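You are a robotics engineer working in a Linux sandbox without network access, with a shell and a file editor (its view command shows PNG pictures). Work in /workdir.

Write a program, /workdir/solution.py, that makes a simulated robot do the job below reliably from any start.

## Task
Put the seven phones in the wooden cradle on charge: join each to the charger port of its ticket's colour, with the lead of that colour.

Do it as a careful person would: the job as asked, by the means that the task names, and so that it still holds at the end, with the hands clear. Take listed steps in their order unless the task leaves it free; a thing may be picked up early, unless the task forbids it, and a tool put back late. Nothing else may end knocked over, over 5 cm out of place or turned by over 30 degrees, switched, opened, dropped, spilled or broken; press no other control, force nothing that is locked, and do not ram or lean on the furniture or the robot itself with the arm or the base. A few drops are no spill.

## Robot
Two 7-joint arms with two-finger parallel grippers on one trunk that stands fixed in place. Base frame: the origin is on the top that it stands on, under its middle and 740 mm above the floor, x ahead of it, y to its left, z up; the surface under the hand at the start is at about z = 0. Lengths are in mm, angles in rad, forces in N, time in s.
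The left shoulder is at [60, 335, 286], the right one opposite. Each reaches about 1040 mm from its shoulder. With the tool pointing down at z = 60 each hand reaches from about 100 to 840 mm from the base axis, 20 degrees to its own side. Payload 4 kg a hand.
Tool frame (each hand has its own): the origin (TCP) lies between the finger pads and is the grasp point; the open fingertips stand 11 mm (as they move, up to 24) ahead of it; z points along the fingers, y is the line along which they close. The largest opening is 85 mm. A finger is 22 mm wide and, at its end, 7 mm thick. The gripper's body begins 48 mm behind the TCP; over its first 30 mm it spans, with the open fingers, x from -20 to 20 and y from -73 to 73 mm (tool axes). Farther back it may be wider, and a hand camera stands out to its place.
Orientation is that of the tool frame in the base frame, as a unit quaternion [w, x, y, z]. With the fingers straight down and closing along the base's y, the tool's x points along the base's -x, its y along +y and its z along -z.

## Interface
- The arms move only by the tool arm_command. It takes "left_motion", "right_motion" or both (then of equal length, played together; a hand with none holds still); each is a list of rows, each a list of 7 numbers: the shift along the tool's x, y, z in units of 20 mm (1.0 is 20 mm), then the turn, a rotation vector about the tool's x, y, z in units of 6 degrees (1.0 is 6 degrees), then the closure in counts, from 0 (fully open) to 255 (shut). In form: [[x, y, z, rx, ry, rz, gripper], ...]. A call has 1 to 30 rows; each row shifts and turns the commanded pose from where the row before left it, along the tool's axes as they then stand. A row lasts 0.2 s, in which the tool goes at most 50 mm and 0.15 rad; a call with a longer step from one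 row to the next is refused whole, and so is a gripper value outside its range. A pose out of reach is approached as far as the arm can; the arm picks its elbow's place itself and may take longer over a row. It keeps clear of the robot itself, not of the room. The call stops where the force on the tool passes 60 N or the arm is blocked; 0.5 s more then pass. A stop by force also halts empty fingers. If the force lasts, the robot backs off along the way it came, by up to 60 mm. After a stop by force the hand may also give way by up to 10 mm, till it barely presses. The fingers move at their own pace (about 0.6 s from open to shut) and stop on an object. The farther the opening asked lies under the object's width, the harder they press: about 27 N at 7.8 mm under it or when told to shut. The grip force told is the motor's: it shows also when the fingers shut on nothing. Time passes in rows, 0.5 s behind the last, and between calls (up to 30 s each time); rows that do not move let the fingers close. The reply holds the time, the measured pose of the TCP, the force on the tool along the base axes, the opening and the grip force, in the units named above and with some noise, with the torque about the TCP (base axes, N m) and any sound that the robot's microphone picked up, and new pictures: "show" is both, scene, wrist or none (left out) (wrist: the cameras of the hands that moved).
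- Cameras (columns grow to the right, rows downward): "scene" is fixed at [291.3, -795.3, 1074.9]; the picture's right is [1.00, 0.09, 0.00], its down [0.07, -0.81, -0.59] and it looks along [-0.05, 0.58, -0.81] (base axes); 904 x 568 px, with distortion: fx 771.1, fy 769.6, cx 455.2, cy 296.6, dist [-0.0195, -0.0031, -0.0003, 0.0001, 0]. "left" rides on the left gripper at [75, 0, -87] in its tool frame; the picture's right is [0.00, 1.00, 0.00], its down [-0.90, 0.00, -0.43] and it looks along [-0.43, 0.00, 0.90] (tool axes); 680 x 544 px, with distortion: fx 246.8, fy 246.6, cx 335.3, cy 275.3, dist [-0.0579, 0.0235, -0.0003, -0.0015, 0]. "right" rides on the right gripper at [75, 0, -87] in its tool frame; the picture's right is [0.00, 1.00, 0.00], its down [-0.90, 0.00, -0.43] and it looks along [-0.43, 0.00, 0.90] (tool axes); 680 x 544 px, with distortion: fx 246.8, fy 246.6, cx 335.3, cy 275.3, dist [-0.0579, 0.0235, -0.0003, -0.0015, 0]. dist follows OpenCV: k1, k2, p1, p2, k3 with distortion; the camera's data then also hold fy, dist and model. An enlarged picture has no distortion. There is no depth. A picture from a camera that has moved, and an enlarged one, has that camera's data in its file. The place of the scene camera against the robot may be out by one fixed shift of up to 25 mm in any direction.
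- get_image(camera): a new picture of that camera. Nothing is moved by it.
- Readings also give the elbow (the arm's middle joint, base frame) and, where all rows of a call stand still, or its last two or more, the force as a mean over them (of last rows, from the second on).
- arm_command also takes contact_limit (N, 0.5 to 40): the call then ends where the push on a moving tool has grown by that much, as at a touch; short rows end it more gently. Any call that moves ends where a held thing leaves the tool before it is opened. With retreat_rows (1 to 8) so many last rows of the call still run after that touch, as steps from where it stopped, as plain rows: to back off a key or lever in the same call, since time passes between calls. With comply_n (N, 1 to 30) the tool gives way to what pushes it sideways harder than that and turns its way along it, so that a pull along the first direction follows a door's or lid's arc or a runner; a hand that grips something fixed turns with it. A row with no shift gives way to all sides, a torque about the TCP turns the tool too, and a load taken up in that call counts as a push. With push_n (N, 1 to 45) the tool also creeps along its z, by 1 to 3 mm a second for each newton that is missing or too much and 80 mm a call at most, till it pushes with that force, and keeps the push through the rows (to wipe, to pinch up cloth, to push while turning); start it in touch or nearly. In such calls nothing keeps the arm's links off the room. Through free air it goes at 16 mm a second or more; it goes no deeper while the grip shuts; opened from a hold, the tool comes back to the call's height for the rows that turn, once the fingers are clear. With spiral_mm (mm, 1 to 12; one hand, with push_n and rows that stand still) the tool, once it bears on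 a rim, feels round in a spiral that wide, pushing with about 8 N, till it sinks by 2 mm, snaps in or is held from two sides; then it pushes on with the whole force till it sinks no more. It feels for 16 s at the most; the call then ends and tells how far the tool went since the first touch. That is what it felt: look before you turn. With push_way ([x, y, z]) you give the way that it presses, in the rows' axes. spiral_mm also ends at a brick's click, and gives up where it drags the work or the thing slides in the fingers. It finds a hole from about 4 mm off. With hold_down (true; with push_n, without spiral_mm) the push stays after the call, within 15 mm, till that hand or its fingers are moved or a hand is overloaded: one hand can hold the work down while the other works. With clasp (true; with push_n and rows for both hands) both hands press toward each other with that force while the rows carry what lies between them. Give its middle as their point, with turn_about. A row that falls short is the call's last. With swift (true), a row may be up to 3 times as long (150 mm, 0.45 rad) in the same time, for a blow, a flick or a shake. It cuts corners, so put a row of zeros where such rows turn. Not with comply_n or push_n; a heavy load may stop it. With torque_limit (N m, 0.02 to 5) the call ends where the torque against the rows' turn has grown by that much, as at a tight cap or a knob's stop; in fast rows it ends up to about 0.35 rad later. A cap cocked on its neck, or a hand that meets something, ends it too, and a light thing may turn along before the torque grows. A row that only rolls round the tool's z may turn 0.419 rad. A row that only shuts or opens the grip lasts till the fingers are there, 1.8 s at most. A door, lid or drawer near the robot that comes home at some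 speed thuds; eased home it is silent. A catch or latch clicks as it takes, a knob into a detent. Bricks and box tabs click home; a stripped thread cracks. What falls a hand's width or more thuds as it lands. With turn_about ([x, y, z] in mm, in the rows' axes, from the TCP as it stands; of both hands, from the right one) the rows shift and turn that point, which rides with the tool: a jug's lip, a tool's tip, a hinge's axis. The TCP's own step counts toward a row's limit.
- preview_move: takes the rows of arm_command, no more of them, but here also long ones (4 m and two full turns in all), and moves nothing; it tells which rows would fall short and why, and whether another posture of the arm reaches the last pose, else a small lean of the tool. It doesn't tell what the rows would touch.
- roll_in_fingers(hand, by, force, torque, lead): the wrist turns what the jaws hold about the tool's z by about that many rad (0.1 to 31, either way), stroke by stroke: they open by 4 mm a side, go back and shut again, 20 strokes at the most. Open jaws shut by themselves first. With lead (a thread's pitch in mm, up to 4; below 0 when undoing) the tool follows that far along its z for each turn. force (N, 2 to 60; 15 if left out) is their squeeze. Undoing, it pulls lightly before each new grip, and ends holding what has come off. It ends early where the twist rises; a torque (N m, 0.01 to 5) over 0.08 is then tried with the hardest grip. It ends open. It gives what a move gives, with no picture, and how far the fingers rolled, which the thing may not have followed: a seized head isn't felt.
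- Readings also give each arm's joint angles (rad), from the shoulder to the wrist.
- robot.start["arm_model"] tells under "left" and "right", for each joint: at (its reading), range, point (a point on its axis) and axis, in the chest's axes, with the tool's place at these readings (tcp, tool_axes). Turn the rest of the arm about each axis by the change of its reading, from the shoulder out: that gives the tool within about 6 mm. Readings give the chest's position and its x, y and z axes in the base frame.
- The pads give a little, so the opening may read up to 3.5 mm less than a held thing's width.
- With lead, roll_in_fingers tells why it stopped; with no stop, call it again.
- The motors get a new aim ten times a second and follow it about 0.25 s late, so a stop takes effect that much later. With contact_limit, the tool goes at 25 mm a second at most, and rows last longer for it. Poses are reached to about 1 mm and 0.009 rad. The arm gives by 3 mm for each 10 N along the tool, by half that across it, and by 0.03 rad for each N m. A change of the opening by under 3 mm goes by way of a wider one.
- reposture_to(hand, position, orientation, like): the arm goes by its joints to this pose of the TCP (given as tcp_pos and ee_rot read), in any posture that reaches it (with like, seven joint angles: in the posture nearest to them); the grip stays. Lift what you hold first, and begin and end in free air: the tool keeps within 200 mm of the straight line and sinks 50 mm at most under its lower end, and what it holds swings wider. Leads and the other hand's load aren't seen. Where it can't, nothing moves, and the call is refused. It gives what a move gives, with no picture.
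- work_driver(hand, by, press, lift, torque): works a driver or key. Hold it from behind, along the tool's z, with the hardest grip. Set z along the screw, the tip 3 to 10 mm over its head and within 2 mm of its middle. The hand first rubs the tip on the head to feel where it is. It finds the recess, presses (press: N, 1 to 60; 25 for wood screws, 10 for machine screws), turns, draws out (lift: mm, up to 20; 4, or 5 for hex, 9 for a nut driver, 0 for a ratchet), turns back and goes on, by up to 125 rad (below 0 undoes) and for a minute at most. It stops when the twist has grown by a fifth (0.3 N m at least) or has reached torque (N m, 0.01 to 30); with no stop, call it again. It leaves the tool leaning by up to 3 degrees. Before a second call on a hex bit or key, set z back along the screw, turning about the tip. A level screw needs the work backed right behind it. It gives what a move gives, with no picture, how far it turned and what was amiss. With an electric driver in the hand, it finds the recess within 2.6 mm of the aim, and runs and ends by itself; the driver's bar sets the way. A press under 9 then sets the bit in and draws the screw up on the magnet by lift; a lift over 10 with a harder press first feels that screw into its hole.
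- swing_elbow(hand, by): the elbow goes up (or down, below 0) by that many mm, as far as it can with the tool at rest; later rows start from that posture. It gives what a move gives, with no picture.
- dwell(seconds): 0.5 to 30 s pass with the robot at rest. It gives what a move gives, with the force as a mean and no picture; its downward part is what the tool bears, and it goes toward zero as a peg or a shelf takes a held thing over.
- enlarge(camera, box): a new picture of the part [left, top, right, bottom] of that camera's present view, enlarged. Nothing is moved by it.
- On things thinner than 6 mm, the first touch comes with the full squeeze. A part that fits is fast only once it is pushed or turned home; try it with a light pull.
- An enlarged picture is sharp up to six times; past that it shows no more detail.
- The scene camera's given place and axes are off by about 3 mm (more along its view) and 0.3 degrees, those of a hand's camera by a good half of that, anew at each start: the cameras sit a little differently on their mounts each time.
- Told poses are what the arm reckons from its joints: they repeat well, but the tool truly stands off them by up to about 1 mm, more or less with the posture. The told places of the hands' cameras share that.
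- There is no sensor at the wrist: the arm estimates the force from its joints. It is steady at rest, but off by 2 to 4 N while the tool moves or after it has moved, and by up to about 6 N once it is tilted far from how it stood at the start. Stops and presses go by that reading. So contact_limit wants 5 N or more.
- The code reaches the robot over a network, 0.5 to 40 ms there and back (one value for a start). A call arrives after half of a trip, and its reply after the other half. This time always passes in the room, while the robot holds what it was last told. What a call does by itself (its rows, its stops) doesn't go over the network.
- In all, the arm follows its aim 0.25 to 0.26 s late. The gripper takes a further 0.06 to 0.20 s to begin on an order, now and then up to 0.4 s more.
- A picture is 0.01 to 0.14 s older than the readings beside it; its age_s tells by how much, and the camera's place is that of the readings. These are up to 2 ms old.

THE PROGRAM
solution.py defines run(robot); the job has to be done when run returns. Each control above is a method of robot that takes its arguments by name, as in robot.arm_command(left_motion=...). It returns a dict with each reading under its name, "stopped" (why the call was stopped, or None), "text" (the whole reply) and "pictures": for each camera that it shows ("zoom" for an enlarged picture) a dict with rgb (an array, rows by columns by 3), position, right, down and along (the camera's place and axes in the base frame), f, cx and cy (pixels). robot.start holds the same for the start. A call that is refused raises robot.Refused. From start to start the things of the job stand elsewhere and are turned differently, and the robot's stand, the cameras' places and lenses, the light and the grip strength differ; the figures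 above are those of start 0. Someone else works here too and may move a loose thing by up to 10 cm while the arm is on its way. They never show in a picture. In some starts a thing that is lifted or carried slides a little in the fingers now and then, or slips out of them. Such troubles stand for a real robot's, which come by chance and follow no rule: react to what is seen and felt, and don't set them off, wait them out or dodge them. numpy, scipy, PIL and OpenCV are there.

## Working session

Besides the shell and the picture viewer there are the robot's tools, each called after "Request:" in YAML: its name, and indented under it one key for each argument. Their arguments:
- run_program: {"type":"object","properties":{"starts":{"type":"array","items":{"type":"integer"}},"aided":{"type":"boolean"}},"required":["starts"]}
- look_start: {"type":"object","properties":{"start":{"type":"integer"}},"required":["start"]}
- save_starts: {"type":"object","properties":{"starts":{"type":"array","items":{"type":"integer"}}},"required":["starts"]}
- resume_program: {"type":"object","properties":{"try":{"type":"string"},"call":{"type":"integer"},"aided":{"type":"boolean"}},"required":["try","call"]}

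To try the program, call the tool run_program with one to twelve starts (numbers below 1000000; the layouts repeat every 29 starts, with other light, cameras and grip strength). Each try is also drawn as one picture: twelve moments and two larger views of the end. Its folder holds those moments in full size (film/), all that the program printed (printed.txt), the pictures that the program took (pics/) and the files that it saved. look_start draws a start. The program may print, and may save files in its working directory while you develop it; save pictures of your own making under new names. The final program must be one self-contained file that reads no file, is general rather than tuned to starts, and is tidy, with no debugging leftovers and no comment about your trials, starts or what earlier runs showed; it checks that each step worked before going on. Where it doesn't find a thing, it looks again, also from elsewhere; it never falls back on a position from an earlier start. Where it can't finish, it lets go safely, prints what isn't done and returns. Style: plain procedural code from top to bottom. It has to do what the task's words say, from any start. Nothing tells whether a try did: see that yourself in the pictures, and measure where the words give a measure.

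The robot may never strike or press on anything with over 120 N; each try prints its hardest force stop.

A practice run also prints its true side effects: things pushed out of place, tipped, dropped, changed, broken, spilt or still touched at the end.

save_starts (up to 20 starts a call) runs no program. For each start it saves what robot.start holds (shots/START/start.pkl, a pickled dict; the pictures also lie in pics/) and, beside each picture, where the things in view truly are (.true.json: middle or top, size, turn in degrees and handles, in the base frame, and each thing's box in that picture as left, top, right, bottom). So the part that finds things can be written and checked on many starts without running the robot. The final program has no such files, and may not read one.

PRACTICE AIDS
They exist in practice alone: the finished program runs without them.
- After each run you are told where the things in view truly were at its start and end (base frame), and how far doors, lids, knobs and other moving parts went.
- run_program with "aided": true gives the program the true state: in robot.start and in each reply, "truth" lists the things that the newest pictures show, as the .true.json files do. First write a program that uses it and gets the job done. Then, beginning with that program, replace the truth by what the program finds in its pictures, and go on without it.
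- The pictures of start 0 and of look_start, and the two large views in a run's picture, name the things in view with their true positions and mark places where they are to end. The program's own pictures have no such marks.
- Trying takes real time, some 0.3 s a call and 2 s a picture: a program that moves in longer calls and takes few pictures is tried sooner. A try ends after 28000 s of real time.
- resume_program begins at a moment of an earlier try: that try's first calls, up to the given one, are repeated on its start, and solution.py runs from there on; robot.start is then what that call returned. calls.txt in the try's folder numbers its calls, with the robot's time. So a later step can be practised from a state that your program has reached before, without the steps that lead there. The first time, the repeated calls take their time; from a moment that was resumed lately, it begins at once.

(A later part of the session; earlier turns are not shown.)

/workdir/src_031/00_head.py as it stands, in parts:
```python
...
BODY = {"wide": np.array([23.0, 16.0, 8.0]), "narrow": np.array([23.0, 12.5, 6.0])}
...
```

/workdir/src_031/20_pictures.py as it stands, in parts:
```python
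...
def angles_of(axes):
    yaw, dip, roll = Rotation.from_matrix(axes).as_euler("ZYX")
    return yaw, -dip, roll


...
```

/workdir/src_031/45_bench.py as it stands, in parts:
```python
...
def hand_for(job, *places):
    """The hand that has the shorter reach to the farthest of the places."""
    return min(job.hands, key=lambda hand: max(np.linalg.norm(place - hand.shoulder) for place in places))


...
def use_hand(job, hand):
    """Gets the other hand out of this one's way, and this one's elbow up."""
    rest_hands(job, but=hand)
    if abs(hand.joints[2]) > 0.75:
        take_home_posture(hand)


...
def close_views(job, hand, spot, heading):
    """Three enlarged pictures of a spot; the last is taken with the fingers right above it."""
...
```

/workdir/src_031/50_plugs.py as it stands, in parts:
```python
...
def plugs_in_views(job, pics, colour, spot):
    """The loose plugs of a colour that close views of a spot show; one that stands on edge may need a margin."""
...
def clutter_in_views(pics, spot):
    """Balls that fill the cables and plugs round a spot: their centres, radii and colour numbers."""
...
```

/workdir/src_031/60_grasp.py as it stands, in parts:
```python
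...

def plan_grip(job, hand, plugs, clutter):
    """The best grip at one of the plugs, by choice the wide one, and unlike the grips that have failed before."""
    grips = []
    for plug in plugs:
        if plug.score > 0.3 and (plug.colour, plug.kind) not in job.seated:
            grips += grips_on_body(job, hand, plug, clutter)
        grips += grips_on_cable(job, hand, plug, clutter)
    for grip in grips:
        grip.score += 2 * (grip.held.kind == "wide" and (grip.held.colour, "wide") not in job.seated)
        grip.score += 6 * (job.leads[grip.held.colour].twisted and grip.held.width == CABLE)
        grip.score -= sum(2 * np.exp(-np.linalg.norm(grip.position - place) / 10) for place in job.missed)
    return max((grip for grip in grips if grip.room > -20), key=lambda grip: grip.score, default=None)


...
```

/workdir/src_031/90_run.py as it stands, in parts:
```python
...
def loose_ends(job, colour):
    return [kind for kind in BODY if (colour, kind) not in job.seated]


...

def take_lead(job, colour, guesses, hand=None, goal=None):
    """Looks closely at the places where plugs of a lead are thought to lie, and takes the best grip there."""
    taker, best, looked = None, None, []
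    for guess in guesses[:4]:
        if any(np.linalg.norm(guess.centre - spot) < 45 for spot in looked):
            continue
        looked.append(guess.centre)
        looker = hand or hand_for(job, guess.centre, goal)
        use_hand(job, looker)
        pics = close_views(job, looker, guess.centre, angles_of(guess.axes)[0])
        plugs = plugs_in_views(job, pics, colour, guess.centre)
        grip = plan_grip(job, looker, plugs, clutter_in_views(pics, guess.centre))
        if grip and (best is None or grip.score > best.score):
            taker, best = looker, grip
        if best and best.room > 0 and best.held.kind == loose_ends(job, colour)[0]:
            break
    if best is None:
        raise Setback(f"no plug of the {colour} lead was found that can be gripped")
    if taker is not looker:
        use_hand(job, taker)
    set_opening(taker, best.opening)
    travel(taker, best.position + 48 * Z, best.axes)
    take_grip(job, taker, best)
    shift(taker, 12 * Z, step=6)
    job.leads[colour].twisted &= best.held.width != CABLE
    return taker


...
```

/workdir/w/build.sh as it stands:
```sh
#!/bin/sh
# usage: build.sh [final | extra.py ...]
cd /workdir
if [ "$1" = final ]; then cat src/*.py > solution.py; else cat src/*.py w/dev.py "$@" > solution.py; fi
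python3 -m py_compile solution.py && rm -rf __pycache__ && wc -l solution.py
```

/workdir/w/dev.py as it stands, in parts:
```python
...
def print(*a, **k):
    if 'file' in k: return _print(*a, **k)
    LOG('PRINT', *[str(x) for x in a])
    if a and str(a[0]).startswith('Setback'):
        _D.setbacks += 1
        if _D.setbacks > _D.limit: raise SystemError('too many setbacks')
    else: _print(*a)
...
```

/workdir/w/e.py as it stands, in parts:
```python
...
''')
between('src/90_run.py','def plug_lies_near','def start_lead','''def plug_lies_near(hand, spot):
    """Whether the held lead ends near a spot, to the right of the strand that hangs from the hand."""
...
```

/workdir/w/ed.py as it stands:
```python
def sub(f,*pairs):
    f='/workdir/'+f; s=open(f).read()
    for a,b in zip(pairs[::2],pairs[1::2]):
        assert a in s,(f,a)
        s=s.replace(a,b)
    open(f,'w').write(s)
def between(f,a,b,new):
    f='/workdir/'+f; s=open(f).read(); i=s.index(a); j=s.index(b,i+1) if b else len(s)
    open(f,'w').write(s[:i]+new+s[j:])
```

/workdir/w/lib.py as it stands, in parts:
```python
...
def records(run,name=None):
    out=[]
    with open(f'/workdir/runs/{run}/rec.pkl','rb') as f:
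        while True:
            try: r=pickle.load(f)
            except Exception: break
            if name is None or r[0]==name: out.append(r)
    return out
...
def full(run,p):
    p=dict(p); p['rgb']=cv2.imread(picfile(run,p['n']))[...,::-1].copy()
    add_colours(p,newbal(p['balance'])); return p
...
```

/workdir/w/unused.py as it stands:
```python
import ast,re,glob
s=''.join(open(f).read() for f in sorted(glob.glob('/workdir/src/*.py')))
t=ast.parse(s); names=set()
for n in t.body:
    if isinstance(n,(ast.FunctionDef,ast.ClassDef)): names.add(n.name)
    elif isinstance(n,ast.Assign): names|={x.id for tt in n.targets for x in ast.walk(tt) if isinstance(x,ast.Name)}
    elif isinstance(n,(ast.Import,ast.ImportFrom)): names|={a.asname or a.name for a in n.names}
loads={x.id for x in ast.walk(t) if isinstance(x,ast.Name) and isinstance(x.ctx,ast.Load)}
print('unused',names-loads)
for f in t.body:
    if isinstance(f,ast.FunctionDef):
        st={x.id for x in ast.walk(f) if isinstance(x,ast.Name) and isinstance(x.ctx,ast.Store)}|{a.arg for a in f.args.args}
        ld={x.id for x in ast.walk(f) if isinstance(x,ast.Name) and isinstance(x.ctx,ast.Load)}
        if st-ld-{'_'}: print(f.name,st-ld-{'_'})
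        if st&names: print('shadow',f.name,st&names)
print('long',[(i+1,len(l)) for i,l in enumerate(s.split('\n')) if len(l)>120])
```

View /workdir/w/m.png

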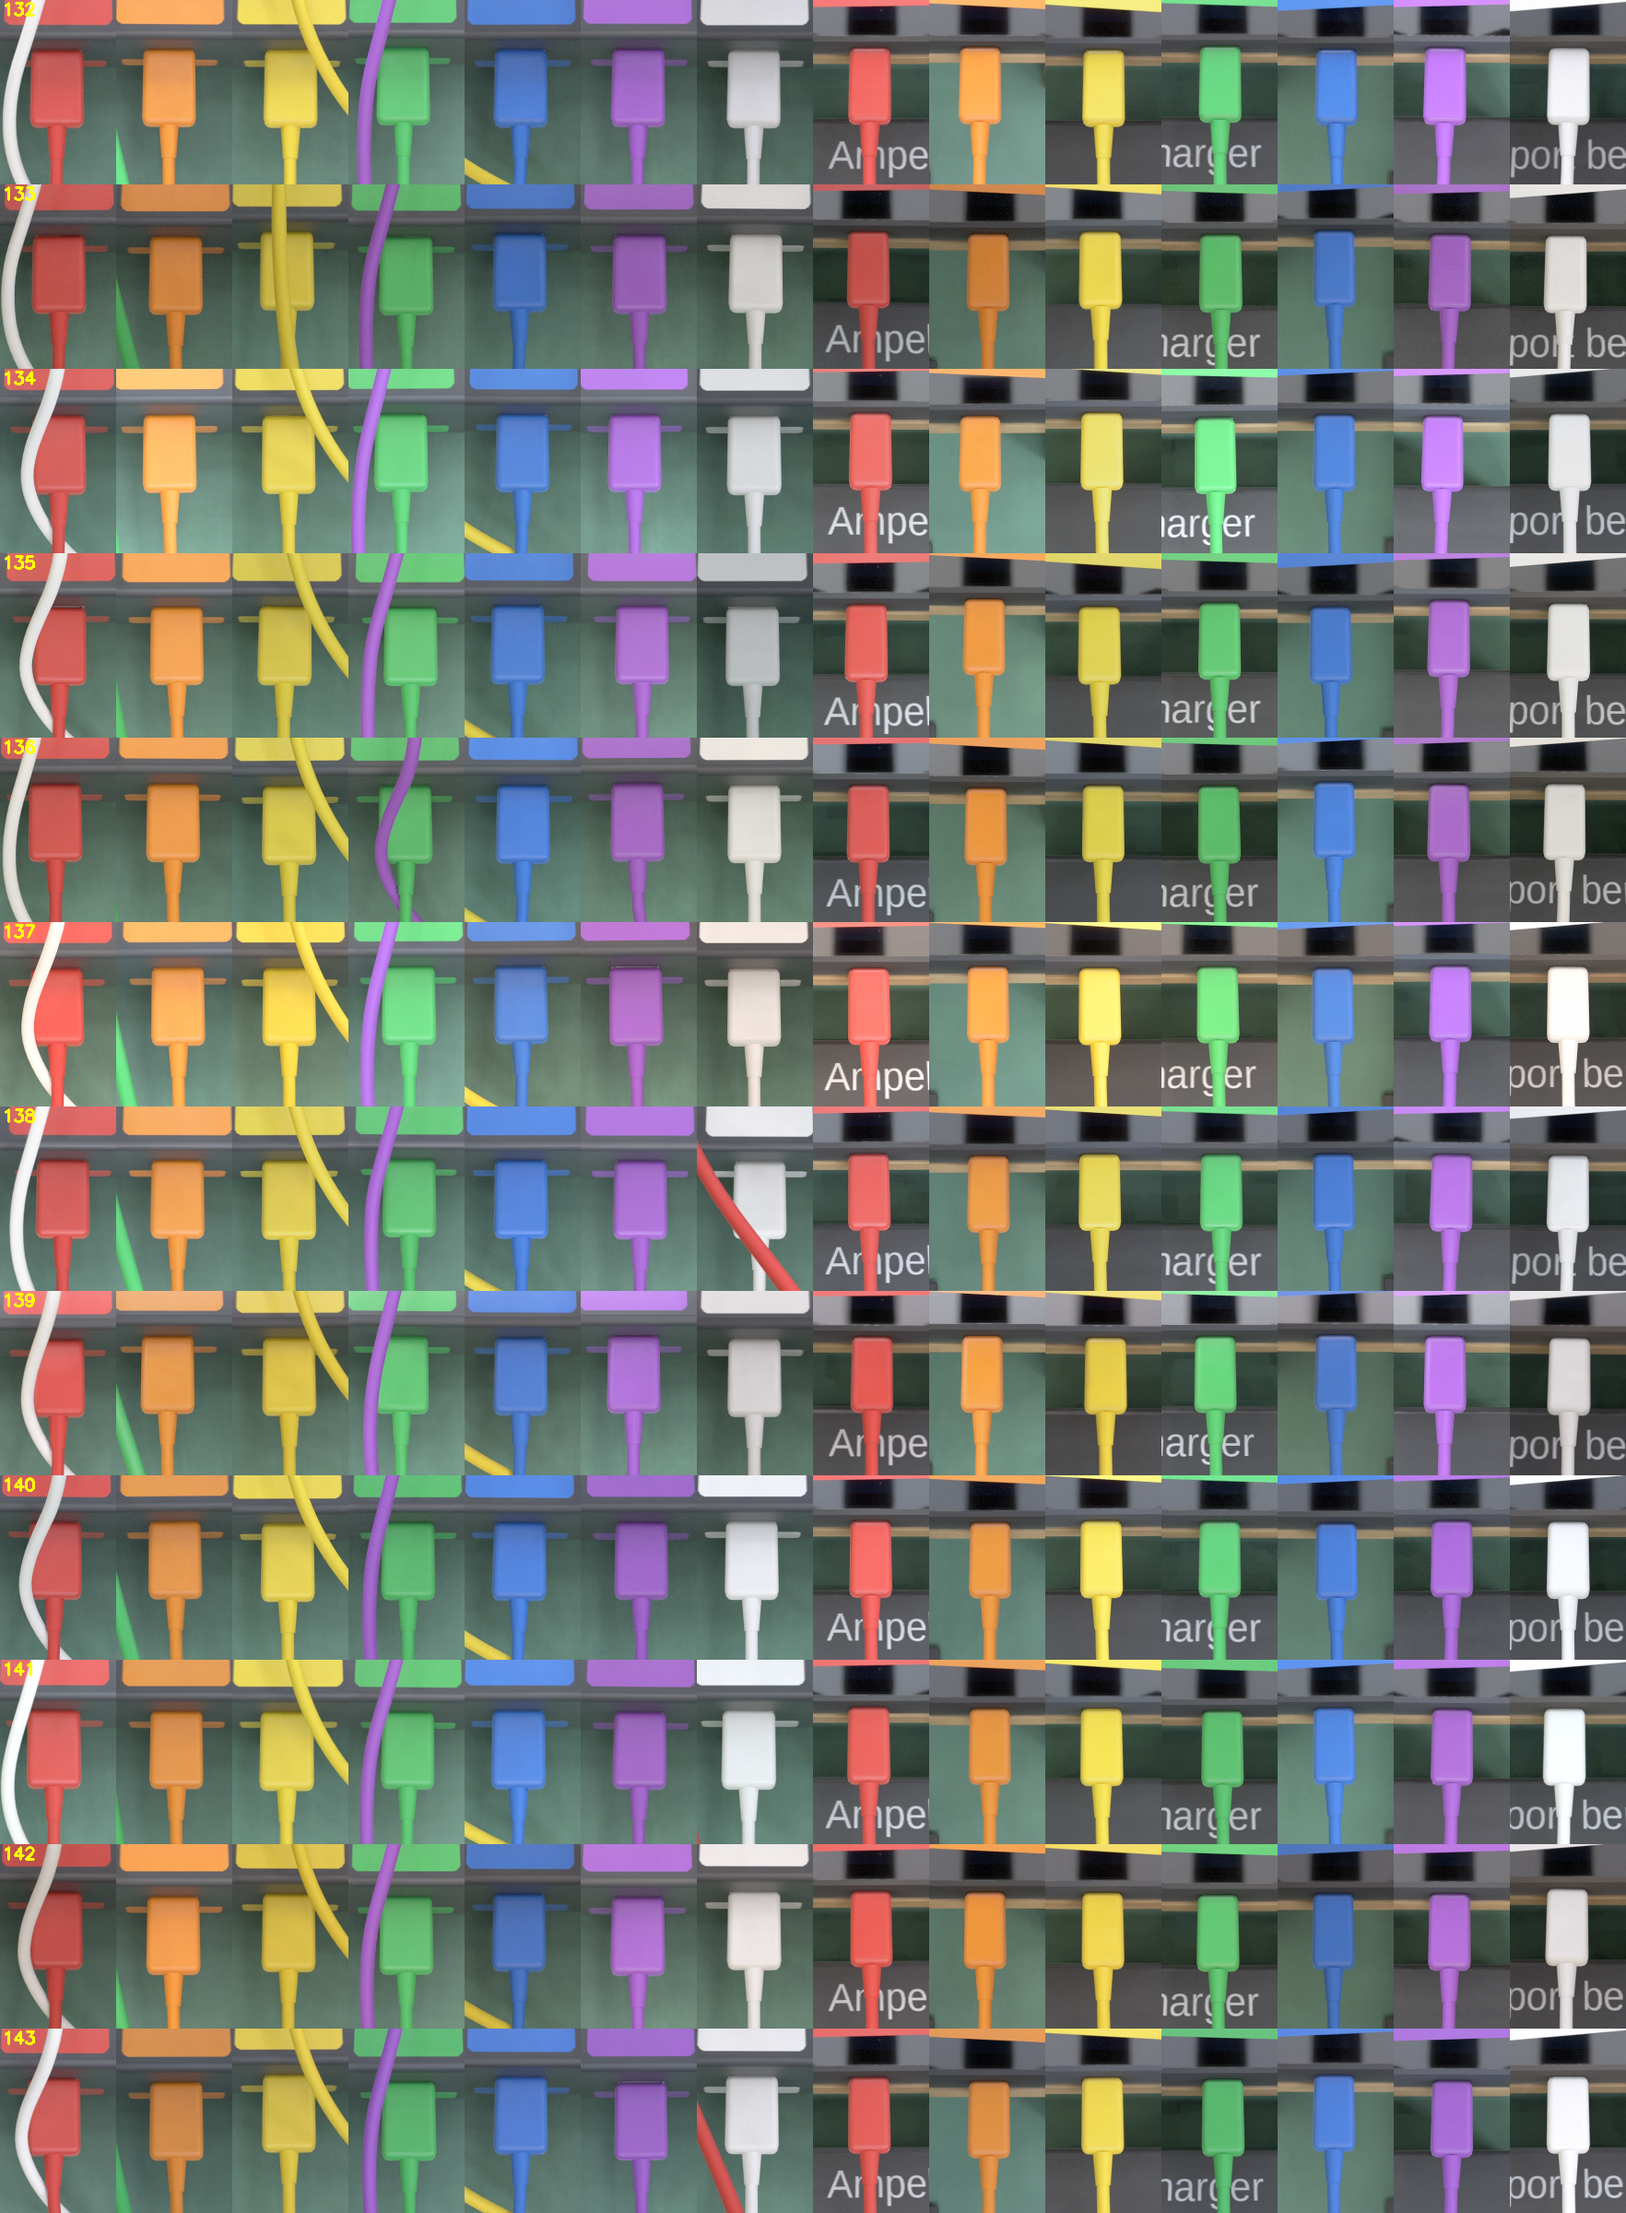

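```bash
cd /workdir && python3 w/lg.py 031 | grep -E "start(137|140|142)"; python3 w/lg.py 031_start142 361 470 | grep -vE "move (left|right) .*w [0-9.]+$" | cut -c1-200; cat runs/031_start*/printed.txt | head
```

```text
start137 [re] 35:Ple [pu] 63:Ple [bl] !91 grip on blue lead missed! [bl] pinch 114:Ple 131:Sye 159:Fye 187:Sbl TWIST 206:LAYle 206:Ple 223:Sbl pinch 233:LAYle 233:Ple 250:Sbl 278:Fbl 304:Swh 333:Fwh [gr] 369:Ple 386:Sre 416:Fre 442:Spu 472:Fpu 500:Sor 529:For 556:Sgr 592:Fgr #644 t1090  END real 1744.50 cpu 71.40
start140 [re] 35:Ple [bl] 64:Ple 82:Sye 111:Fye [pu] 149:Ple 166:Sbl 176:LAYle 176:Ple 193:Sbl pinch 203:LAYle 203:Ple 220:Sbl 248:Fbl [gr] 284:Ple 301:Swh 329:Fwh 355:Sre 385:Fre 411:Spu 440:Fpu 468:Sor 497:For 524:Sgr 553:Fgr #605 t1016  END real 1609.41 cpu 64.96
start142 [bl] 35:Ple [re] 63:Ple 80:Sye pinch 91:LAYle 91:Ple 108:Sye pinch 119:LAYle 119:Ple 136:Sye 170:Fye [pu] 206:Ple 223:Sbl 252:Fbl 278:Swh 307:Fwh [gr] 343:Ple 361:Sre !377 grip on red lead missed! 384:Sre !400 grip on red lead missed! 407:Sre 423:LAYle 423:Ple 440:Sre 450:LAYle 450:Ple 467:Sre 496:Fre 522:Spu 551:Fpu 579:Sor 611:For 638:Sgr 668:Fgr #720 t1236  END real 2029.29 cpu 84.13
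#361 >start_lead red
#361 guesses_on = (<red wide [516. 509.1 3.] ypr[90. -0. 0.] s1.00>, <red narrow [569. 499.1 3.] ypr[84. -0. 0.] s1.00>)
#367 seen = (<red narrow [569.9 501.3 2.4] ypr[85.3 -0.3 -3.5] s0.68>, <red wide [516.5 509.7 3.4] ypr[88.8 0.2 1.1] s0.64>)
#367 plan_grip = <[569.5 496.3 24.7] ypr[-85.3 -0. 0.] o19.5 held=<red narrow w12.5 rTrue [-5. -0. 21.7] ypr[0. -0. 0.]> room=2.5 s5.20>
#373 seen = (<red wide [516.6 509.9 3.7] ypr[88.7 -0.4 1.9] s0.66>, <red narrow [569.9 501.4 2.8] ypr[85.2 0.2 -2.7] s0.62>)
#373 plan_grip = <[516.5 504.9 24.7] ypr[-88.7 -0. 0.] o23.0 held=<red wide w16.0 rTrue [-5. 0. 20.7] ypr[0. -0. 0.]> room=2.5 s7.20>
#375 move left [516.8 504. 30.8] F [0.2 -1.3 1.8] w 23.6 STOP limit
#377 PRINT Setback: the grip on the red lead missed
#378 >work_on red
#384 >start_lead red
#384 guesses_on = (<red wide [517. 509.1 3.] ypr[90. -0. 0.] s1.00>, <red narrow [570. 500.1 3.] ypr[84. -0. 0.] s1.00>)
#390 seen = (<red wide [516.7 509.6 3.8] ypr[88.7 -1.7 -1.] s0.68>, <red narrow [569.9 501.1 2.9] ypr[85.3 0.1 3.3] s0.65>)
#390 plan_grip = <[569.5 496.1 24.7] ypr[-85.3 -0. 0.] o19.5 held=<red narrow w12.5 rTrue [-5. 0. 21.7] ypr[0. -0. 0.]> room=2.5 s5.19>
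#396 seen = (<red narrow [569.8 501.1 3.6] ypr[85.3 0.3 1.9] s0.77>, <red wide [516.6 509.5 4.4] ypr[89. -1.3 1.4] s0.76>)
#396 plan_grip = <[516.5 499.6 24.7] ypr[-89. -0. 0.] o23.0 held=<red wide w16.0 rTrue [-10. -0. 20.7] ypr[0. -0. 0.]> room=2.5 s5.52>
#398 move left [517.1 499.8 30.8] F [-1.4 -0.4 0.9] w 23.6 STOP limit
#400 PRINT Setback: the grip on the red lead missed
#401 >work_on red
#407 >start_lead red
#407 guesses_on = (<red wide [517. 509.1 3.] ypr[90. -0. 0.] s1.00>, <red narrow [570. 500.1 3.] ypr[84. -0. 0.] s1.00>)
#413 seen = (<red narrow [569.3 500.8 4.1] ypr[85. -0.7 0.8] s0.74>, <red wide [516.4 509.3 4.6] ypr[88.4 -1.2 -2.1] s0.66>)
#413 plan_grip = <[568.9 495.8 24.7] ypr[-85. -0. 0.] o19.5 held=<red narrow w12.5 rTrue [-5. 0. 21.7] ypr[0. -0. 0.]> room=2.5 s5.18>
#419 seen = (<red narrow [569.9 501.5 2.9] ypr[85.4 0.7 1.7] s0.77>, <red wide [516.6 509.9 3.6] ypr[89. -0.9 1.7] s0.75>)
#419 plan_grip = <[569.5 496.5 24.7] ypr[-85.4 -0. 0.] o19.5 held=<red narrow w12.5 rTrue [-5. -0. 21.7] ypr[0. -0. 0.]> room=2.5 s5.18>
#422 picked w 12.40
#423 free_strip = -35.40
#423 >lay_out left -35.40
#423 >lay_aside left -35.40
#432 move left [396. 505.2 33.1] F [-0.1 -0.4 2.1] w 12.4 STOP limit
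#434 >work_on red
#440 >start_lead red
#440 guesses_on = (<red wide [402. 495.1 3.] ypr[54. -0. 0.] s0.85>, <red narrow [394. 510.1 3.] ypr[90. -0. 0.] s0.78>, <red narrow [390. 475.1 3.] ypr[48. -0. 0.] s0.53>)
#446 seen = (<red narrow [395.1 508.5 11.7] ypr[87.2 0.3 -0.8] s0.54>)
#446 plan_grip = <[395.4 514.5 31.9] ypr[-87.2 -0. 0.] o19.5 held=<red narrow w12.5 rFalse [6. 0. 20.2] ypr[-0. 0.3 0.]> room=-1.6 s-2.04>
#449 picked w 12.40
#450 free_strip = -41.40
#450 >lay_out left -41.40
#450 >lay_aside left -41.40
#461 >work_on red
#467 >start_lead red
#467 guesses_on = (<red wide [357. 485.1 3.] ypr[78. -0. 0.] s1.00>, <red narrow [389. 496.1 3.] ypr[90. -0. 0.] s1.00>)
```

```bash
cd /workdir && grep -E "^#(37[3-7]|39[6-9]|42[0-3]) " runs/031_start142/log.txt | cut -c1-230; python3 w/v.py 3 031s142:373,396,446
```

```text
#373 t650      plugs_in_views  = (<red wide [516.64 509.9    3.71] ypr[88.7 -0.4  1.9] score=0.66>, <red narrow [569.94 501.48   2.85] ypr[85.2  0.2 -2.7] score=0.62>)
#373 t650      plan_grip  = <position=[516.53 504.9   24.7 ] ypr[-88.7  -0.    0. ] opening=23.00 held=<red wide width=16.00 ready=True [-5.   0.  20.7] ypr[ 0. -0.  0.]> room=2.50 score=7.20>
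#375 t656        move left [516.8 504.   30.8] F [ 0.2 -1.3  1.8] w 23.60 stopped in row 10 (left hand): limit
#377 t658  PRINT Setback: the grip on the red lead missed
#396 t682      plugs_in_views  = (<red narrow [569.8  501.18   3.63] ypr[85.3  0.3  1.9] score=0.77>, <red wide [516.68 509.59   4.41] ypr[89.  -1.3  1.4] score=0.76>)
#396 t682      plan_grip  = <position=[516.5 499.6  24.7] ypr[-89.  -0.   0.] opening=23.00 held=<red wide width=16.00 ready=True [-10.   -0.   20.7] ypr[ 0. -0.  0.]> room=2.50 score=5.52>
#398 t688        move left [517.1 499.8  30.8] F [-1.4 -0.4  0.9] w 23.60 stopped in row 10 (left hand): limit
#421 t721        move left [569.8 496.5  24.6] F [-0.3 -0.9  0.9] w 20.10 
#422 t722      picked w 12.40
#423 t724      free_strip  = -35.40
#423 t724      >lay_out left -35.40
#423 t724        >lay_aside left -35.40
```

View /workdir/w/m.png

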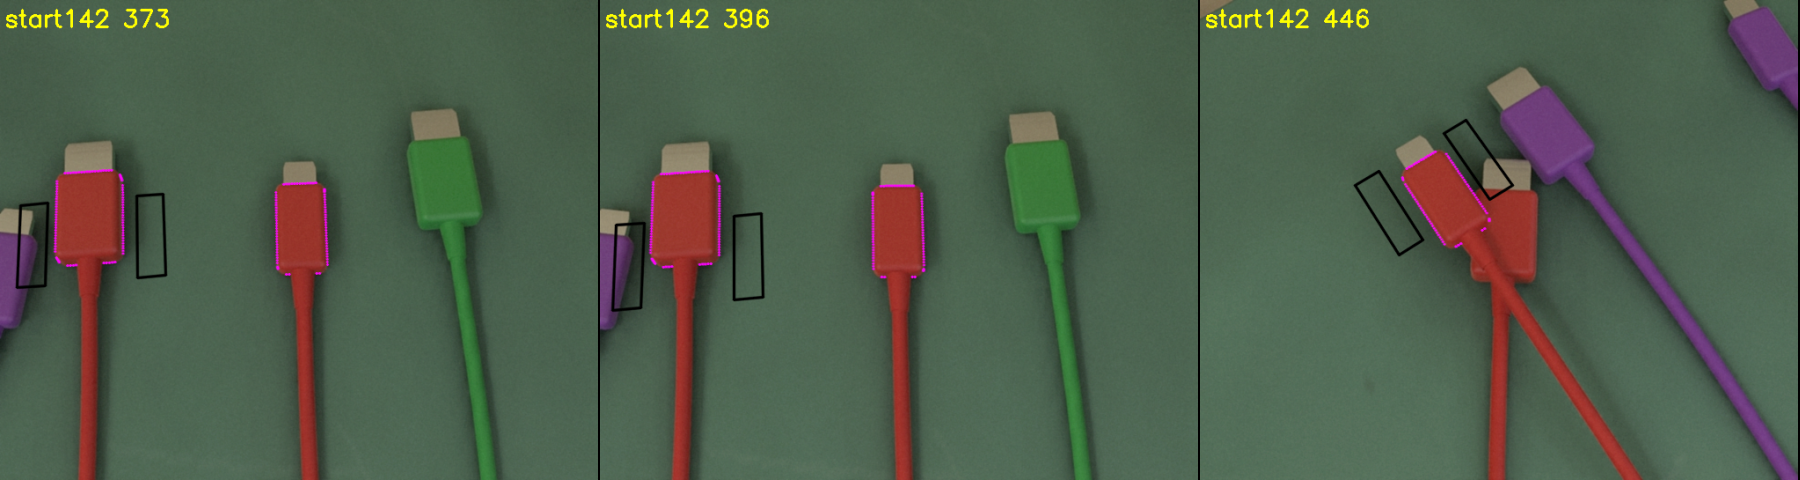

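```bash
cd /workdir && python3 - <<'E'
import sys; sys.path.insert(0,'w')
from ed import *
sub('src/90_run.py','''    """Looks closely at the places where plugs of a lead are thought to lie, and takes the best grip there."""
    taker, best, looked = None, None, []
    for guess in guesses[:4]:
        if any(np.linalg.norm(guess.centre - spot) < 45 for spot in looked):
            continue
        looked.append(guess.centre)
        looker = hand or hand_for(job, guess.centre, goal)
        use_hand(job, looker)
        pics = close_views(job, looker, guess.centre, angles_of(guess.axes)[0])
        plugs = plugs_in_views(job, pics, colour, guess.centre)
        grip = plan_grip(job, looker, plugs, clutter_in_views(pics, guess.centre))
        if grip and (best is None or grip.score > best.score):
            taker, best = looker, grip
        if best and best.room > 0 and best.held.kind == loose_ends(job, colour)[0]:
            break
''','''    """Looks closely at the places where plugs of a lead are thought to lie, and takes the best grip there.

    What lies round a plug at the rim of the views does not show, so such a plug gets views of its own.
    """
    taker, best = None, None
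    for _ in range(4):
        if not guesses or best and best.room > 0 and best.held.kind == loose_ends(job, colour)[0]:
            break
        spot = guesses[0].centre
        looker = hand or hand_for(job, spot, goal)
        use_hand(job, looker)
        pics = close_views(job, looker, spot, angles_of(guesses[0].axes)[0])
        plugs = plugs_in_views(job, pics, colour, spot)
        grip = plan_grip(job, looker, [plug for plug in plugs if is_near(plug, spot)], clutter_in_views(pics, spot))
        if grip and (best is None or grip.score > best.score):
            taker, best = looker, grip
        looked.append(spot)
        guesses = [guess for guess in plugs + guesses if not any(is_near(guess, place) for place in looked)]
''','''    taker, best = None, None
''','''    taker, best, looked = None, None, []
''','''def take_lead(''','''def is_near(plug, spot):
    return np.linalg.norm((plug.centre - spot)[:2]) < 45


def take_lead(''')
E
python3 w/unused.py
python3 w/lg.py 031_start137 80 250 | grep -E "seen|plan_grip|STOP|PRINT|picked|lies|>" | cut -c1-210; python3 w/v.py 4 031s137:87,110,205,229 031s140:172,199 031s142:87,115
```

```text
unused {'run'}
long []
#81 guesses_on = (<blue wide [310.7 159.9 3.] ypr[42. -0. 0.] s0.96>, <blue narrow [316.7 139.9 3.] ypr[12. -0. 0.] s0.92>, <blue narrow [286.7 133.9 3.] ypr[-126. -0. 0.] s0.62>)
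#87 seen = (<blue wide [309.6 159.7 4.1] ypr[42.5 0.1 4.3] s0.57>, <blue narrow [314.3 139.6 3.0] ypr[13.6 -2.7 7.1] s0.53>)
#87 plan_grip = <[313.0 164.8 24.7] ypr[-42.5 -0. 0.] o23.0 held=<blue wide w16.0 rFalse [6. -0. 20.7] ypr[0. -0. 0.]> room=-3.2 s-1.78>
#89 move left [313.3 163.4 30.9] F [-1.7 -1.3 2.8] w 23.7 STOP limit
#91 PRINT Setback: the grip on the blue lead missed
#92 >work_on yellow
#98 guesses_on = (<blue wide [311.7 158.9 3.] ypr[42. -0. 0.] s0.94>, <blue narrow [318.7 138.9 3.] ypr[12. -0. 0.] s0.93>, <blue narrow [271.7 124.9 3.] ypr[6. -0. 0.] s0.61>)
#104 seen = (<blue narrow [313.8 139.5 4.0] ypr[13.6 -4.9 -1.5] s0.72>, <blue wide [309.0 159.2 5.2] ypr[42.4 3. -3.6] s0.59>)
#104 plan_grip = <[307.6 157.9 24.7] ypr[-42.4 -0. 0.] o19.6 held=<blue wide w16.0 rTrue [-2. 0. 20.7] ypr[0. -0. 0.]> room=-6.7 s-3.51>
#110 seen = (<blue wide [309.7 159.4 5.1] ypr[42.3 4.2 0.5] s0.70>, <blue narrow [314.3 139.7 4.6] ypr[13.8 -6. 0.1] s0.49>)
#110 plan_grip = <[229.8 86.9 24.2] ypr[-40. -0. 0.] o10.6 held=<blue wide w3.6 rFalse [-107.8 0. 20.2] ypr[0. -0. 0.]> room=2.5 s3.12>
#113 picked w 3.00
#114 >lay_aside left 50.02
#123 move left [410.1 452.4 27.6] F [-0.5 -1.2 1.3] w 3.0 STOP limit
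#125 >work_on yellow
#131 >start_lead yellow
#131 guesses_on = (<yellow wide [299.7 337.9 3.] ypr[-24. -0. 0.] s1.00>, <yellow narrow [280.7 301.9 3.] ypr[-24. -0. 0.] s1.00>)
#137 seen = (<yellow wide [299.7 336.5 3.3] ypr[-25.6 -0. -0.4] s0.71>, <yellow narrow [282.3 300.3 2.5] ypr[-25.4 1.7 -1.] s0.70>)
#137 plan_grip = <[297.3 337.7 25.6] ypr[25.6 -5.7 0.] o23.0 held=<yellow wide w16.0 rTrue [-4.7 0. 21.3] ypr[0. 5.7 0.]> room=2.5 s7.20>
#140 picked w 15.90
#149 plug_lies_near = True
#153 held <yellow wide w16.0 rTrue [-5.4 0.1 21.9] ypr[0. 5.7 0.]> pic153
#159 >work_on yellow
#159 >finish_lead yellow narrow
#167 seen = (<yellow narrow [341.4 142.9 4.1] ypr[-27.5 0.9 2.2] s0.60>)
#167 plan_grip = <[336.9 145.2 24.7] ypr[27.5 -0. 0.] o19.5 held=<yellow narrow w12.5 rTrue [-5. 0. 21.7] ypr[0. -0. 0.]> room=2.5 s5.11>
#170 picked w 12.60
#175 held <yellow narrow w12.5 rTrue [-6.2 0.2 21.9] ypr[0. -0. 0.]> pic175
#181 >work_on blue
#187 >start_lead blue
#187 guesses_on = (<blue wide [420.7 554.9 3.] ypr[84. -0. 0.] s1.00>, <blue narrow [476.7 519.9 3.] ypr[30. -0. 0.] s1.00>)
#193 seen = (<blue wide [420.8 555.5 4.0] ypr[85.9 -1. 0.9] s0.67>, <blue narrow [475.7 520.2 3.6] ypr[32.8 -1.4 0.2] s0.51>)
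#193 plan_grip = <[420.4 550.5 24.7] ypr[-85.9 -0. 0.] o23.0 held=<blue wide w16.0 rTrue [-5. 0. 20.7] ypr[0. -0. 0.]> room=2.5 s7.20>
#196 picked w 15.90
#206 plug_lies_near = False
#206 >lay_out left 50.02
#206 >lay_aside left 50.02
#217 >work_on blue
#223 >start_lead blue
#223 guesses_on = (<blue wide [421.7 559.9 3.] ypr[102. -0. 0.] s1.00>, <blue narrow [393.7 554.9 3.] ypr[90. -0. 0.] s1.00>)
#229 seen = (<blue narrow [394.7 554.3 3.8] ypr[88.4 -1.5 0.6] s0.74>, <blue wide [422.6 559.2 4.1] ypr[102.8 -0.6 -0.9] s0.68>)
#229 plan_grip = <[430.1 526.5 24.2] ypr[-102.4 -0. 0.] o10.6 held=<blue wide w3.6 rFalse [-33.6 0. 20.2] ypr[0. -0. 0.]> room=2.5 s9.86>
#232 picked w 2.20
#233 >lay_out left 50.02
#233 >lay_aside left 50.02
#244 >work_on blue
#250 >start_lead blue
#250 guesses_on = (<blue wide [389.7 558.9 3.] ypr[72. -0. 0.] s1.00>, <blue narrow [475.7 541.9 3.] ypr[60. -0. 0.] s1.00>)
```

View /workdir/w/m.png

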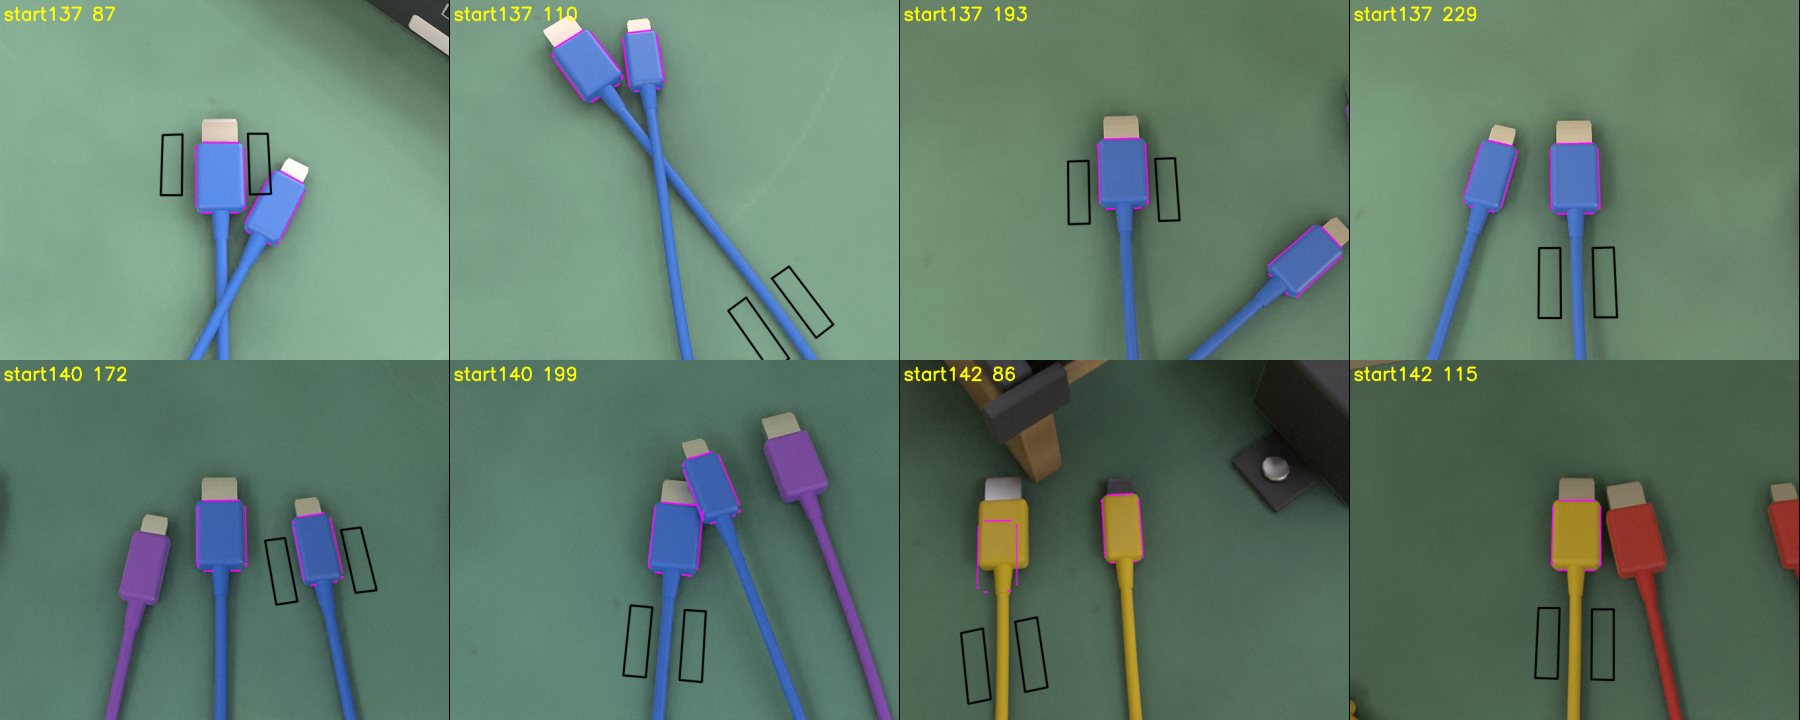

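```bash
cd /workdir && python3 - <<'E'
import sys; sys.path.insert(0,'w')
from ed import *
between('src/90_run.py','def is_near(','    if best is None:','''def take_lead(job, colour, guesses, hand=None, goal=None):
    """Looks closely at the places where plugs of a lead are thought to lie, and takes the best grip there."""
    taker, best, looked = None, None, []
    while guesses and len(looked) < 4:
        spot = guesses[0].centre
        looker = hand or hand_for(job, spot, goal)
        use_hand(job, looker)
        pics = close_views(job, looker, spot, angles_of(guesses[0].axes)[0])
        plugs = plugs_in_views(job, pics, colour, spot)
        grip = plan_grip(job, looker, plugs, clutter_in_views(pics, spot), spot)
        if grip and (best is None or grip.score > best.score):
            taker, best = looker, grip
        if best and best.room > 0 and best.held.width == BODY[loose_ends(job, colour)[0]][1]:
            break
        looked.append(spot)
        guesses = [guess for guess in plugs + guesses if all(off_view(guess.centre, place) for place in looked)]
''')
sub('src/60_grasp.py','''def plan_grip(job, hand, plugs, clutter):
    """The best grip at one of the plugs, by choice the wide one, and unlike the grips that have failed before."""
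''','''def off_view(place, spot):
    """By how much a place is too far from a spot for close views of the spot to show all that lies round it."""
    return max(np.linalg.norm((place - spot)[:2]) - 45, 0)


def plan_grip(job, hand, plugs, clutter, spot):
    """The best grip at one of the plugs, by choice the wide one, and unlike the grips that have failed before."""
''','''    for grip in grips:
        grip.score += 2 * (grip.held.kind''','''    for grip in grips:
        grip.room -= 0.4 * off_view(grip.position, spot)
        grip.score -= 0.4 * off_view(grip.position, spot)
        grip.score += 2 * (grip.held.kind''')
E
python3 w/unused.py; cat > w/t_rim.py <<'E'
from lib import *
# replays the recorded close views with the present planner and lists the plans that change
for run in sorted(os.path.basename(r) for p in sys.argv[1:] for r in glob.glob(f'/workdir/runs/{p}_start*')):
    R=records(run); pics={r[1]:r[4] for r in R if r[0]=='pic'}; n=0
    seen={r[2]:r for r in R if r[0]=='plugs_in_views'}
    for name,n0,n1,a,r in R:
        if name!='plan_grip' or r is None: continue
        s=seen[n1]; spot=s[3][3]; n+=1
        if not off_view(r.position,spot): continue
        P=[full(run,p) for p in s[3][1]]
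        g=plan_grip(a[0],a[1],s[4],clutter_in_views(P,spot),spot)
        print(run[9:],n1,'off %.0f'%off_view(r.position,spot),r.held.kind,r.held.width,'%.1f'%r.score,'->',g.held.kind,g.held.width,'%.1f room %.1f'%(g.score,g.room),'unlooked',[p.kind for p in s[4] if off_view(p.centre,spot)])
E
cd w && time python3 t_rim.py 025 026 031
```

```text
unused {'run'}
long []
109 518 off 1 narrow 12.5 5.2 -> narrow 12.5 5.1 room 2.5 unlooked []
110 318 off 2 wide 3.6 9.1 -> wide 3.6 8.7 room 2.5 unlooked ['narrow']
110 335 off 3 wide 3.6 7.9 -> wide 3.6 7.8 room 2.5 unlooked ['narrow']
110 352 off 19 narrow 3.6 7.8 -> wide 3.6 7.2 room 2.5 unlooked ['narrow']
110 430 off 23 narrow 3.6 7.8 -> wide 16.0 7.0 room 2.5 unlooked ['narrow']
110 436 off 24 wide 3.6 8.1 -> narrow 3.6 7.8 room 2.5 unlooked []
112 116 off 4 wide 3.6 3.5 -> wide 3.6 3.2 room 2.5 unlooked []
122 537 off 2 wide 16.0 7.2 -> wide 16.0 6.9 room 2.3 unlooked ['wide']
126 312 off 19 wide 16.0 7.2 -> wide 16.0 0.1 room -4.4 unlooked ['wide']
127 767 off 0 wide 3.6 9.8 -> wide 3.6 9.8 room 2.4 unlooked []
128 551 off 23 wide 3.6 9.8 -> wide 16.0 1.8 room -2.7 unlooked ['wide']
128 616 off 13 wide 16.0 7.2 -> wide 16.0 2.4 room -2.1 unlooked ['wide']
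130 116 off 13 narrow 3.6 0.9 -> wide 3.6 -2.7 room -3.6 unlooked []
130 546 off 12 wide 16.0 7.2 -> wide 16.0 2.8 room -1.7 unlooked ['wide']
133 449 off 20 wide 16.0 7.2 -> wide 16.0 -0.4 room -4.9 unlooked ['wide']
135 481 off 15 wide 16.0 7.2 -> wide 16.0 1.5 room -3.0 unlooked ['wide']
137 110 off 12 wide 3.6 3.1 -> wide 3.6 0.2 room -0.2 unlooked ['wide', 'narrow']
137 339 off 1 narrow 12.5 5.2 -> narrow 12.5 5.0 room 2.5 unlooked ['narrow']
137 562 off 3 narrow 12.5 5.2 -> narrow 12.5 4.3 room 1.8 unlooked ['narrow']
137 568 off 4 wide 16.0 7.2 -> wide 16.0 6.0 room 1.5 unlooked ['wide']
142 86 off 10 narrow 3.6 1.9 -> narrow 3.6 1.9 room 2.5 unlooked []
142 367 off 10 narrow 12.5 5.2 -> wide 3.6 3.8 room 2.5 unlooked ['narrow']
142 373 off 8 wide 16.0 7.2 -> narrow 12.5 5.2 room 2.5 unlooked ['wide']
142 390 off 9 narrow 12.5 5.2 -> wide 3.6 3.8 room 2.5 unlooked ['narrow']
142 396 off 9 wide 16.0 5.5 -> narrow 12.5 5.2 room 2.5 unlooked ['wide']
142 413 off 9 narrow 12.5 5.2 -> wide 3.6 3.7 room 2.5 unlooked ['narrow']
real	0m24.540s
user	0m24.582s
sys	0m0.579s
```

```bash
cd /workdir && w/build.sh && rm -rf src_032 && cp -r src src_032
```

```text
1433 solution.py
```

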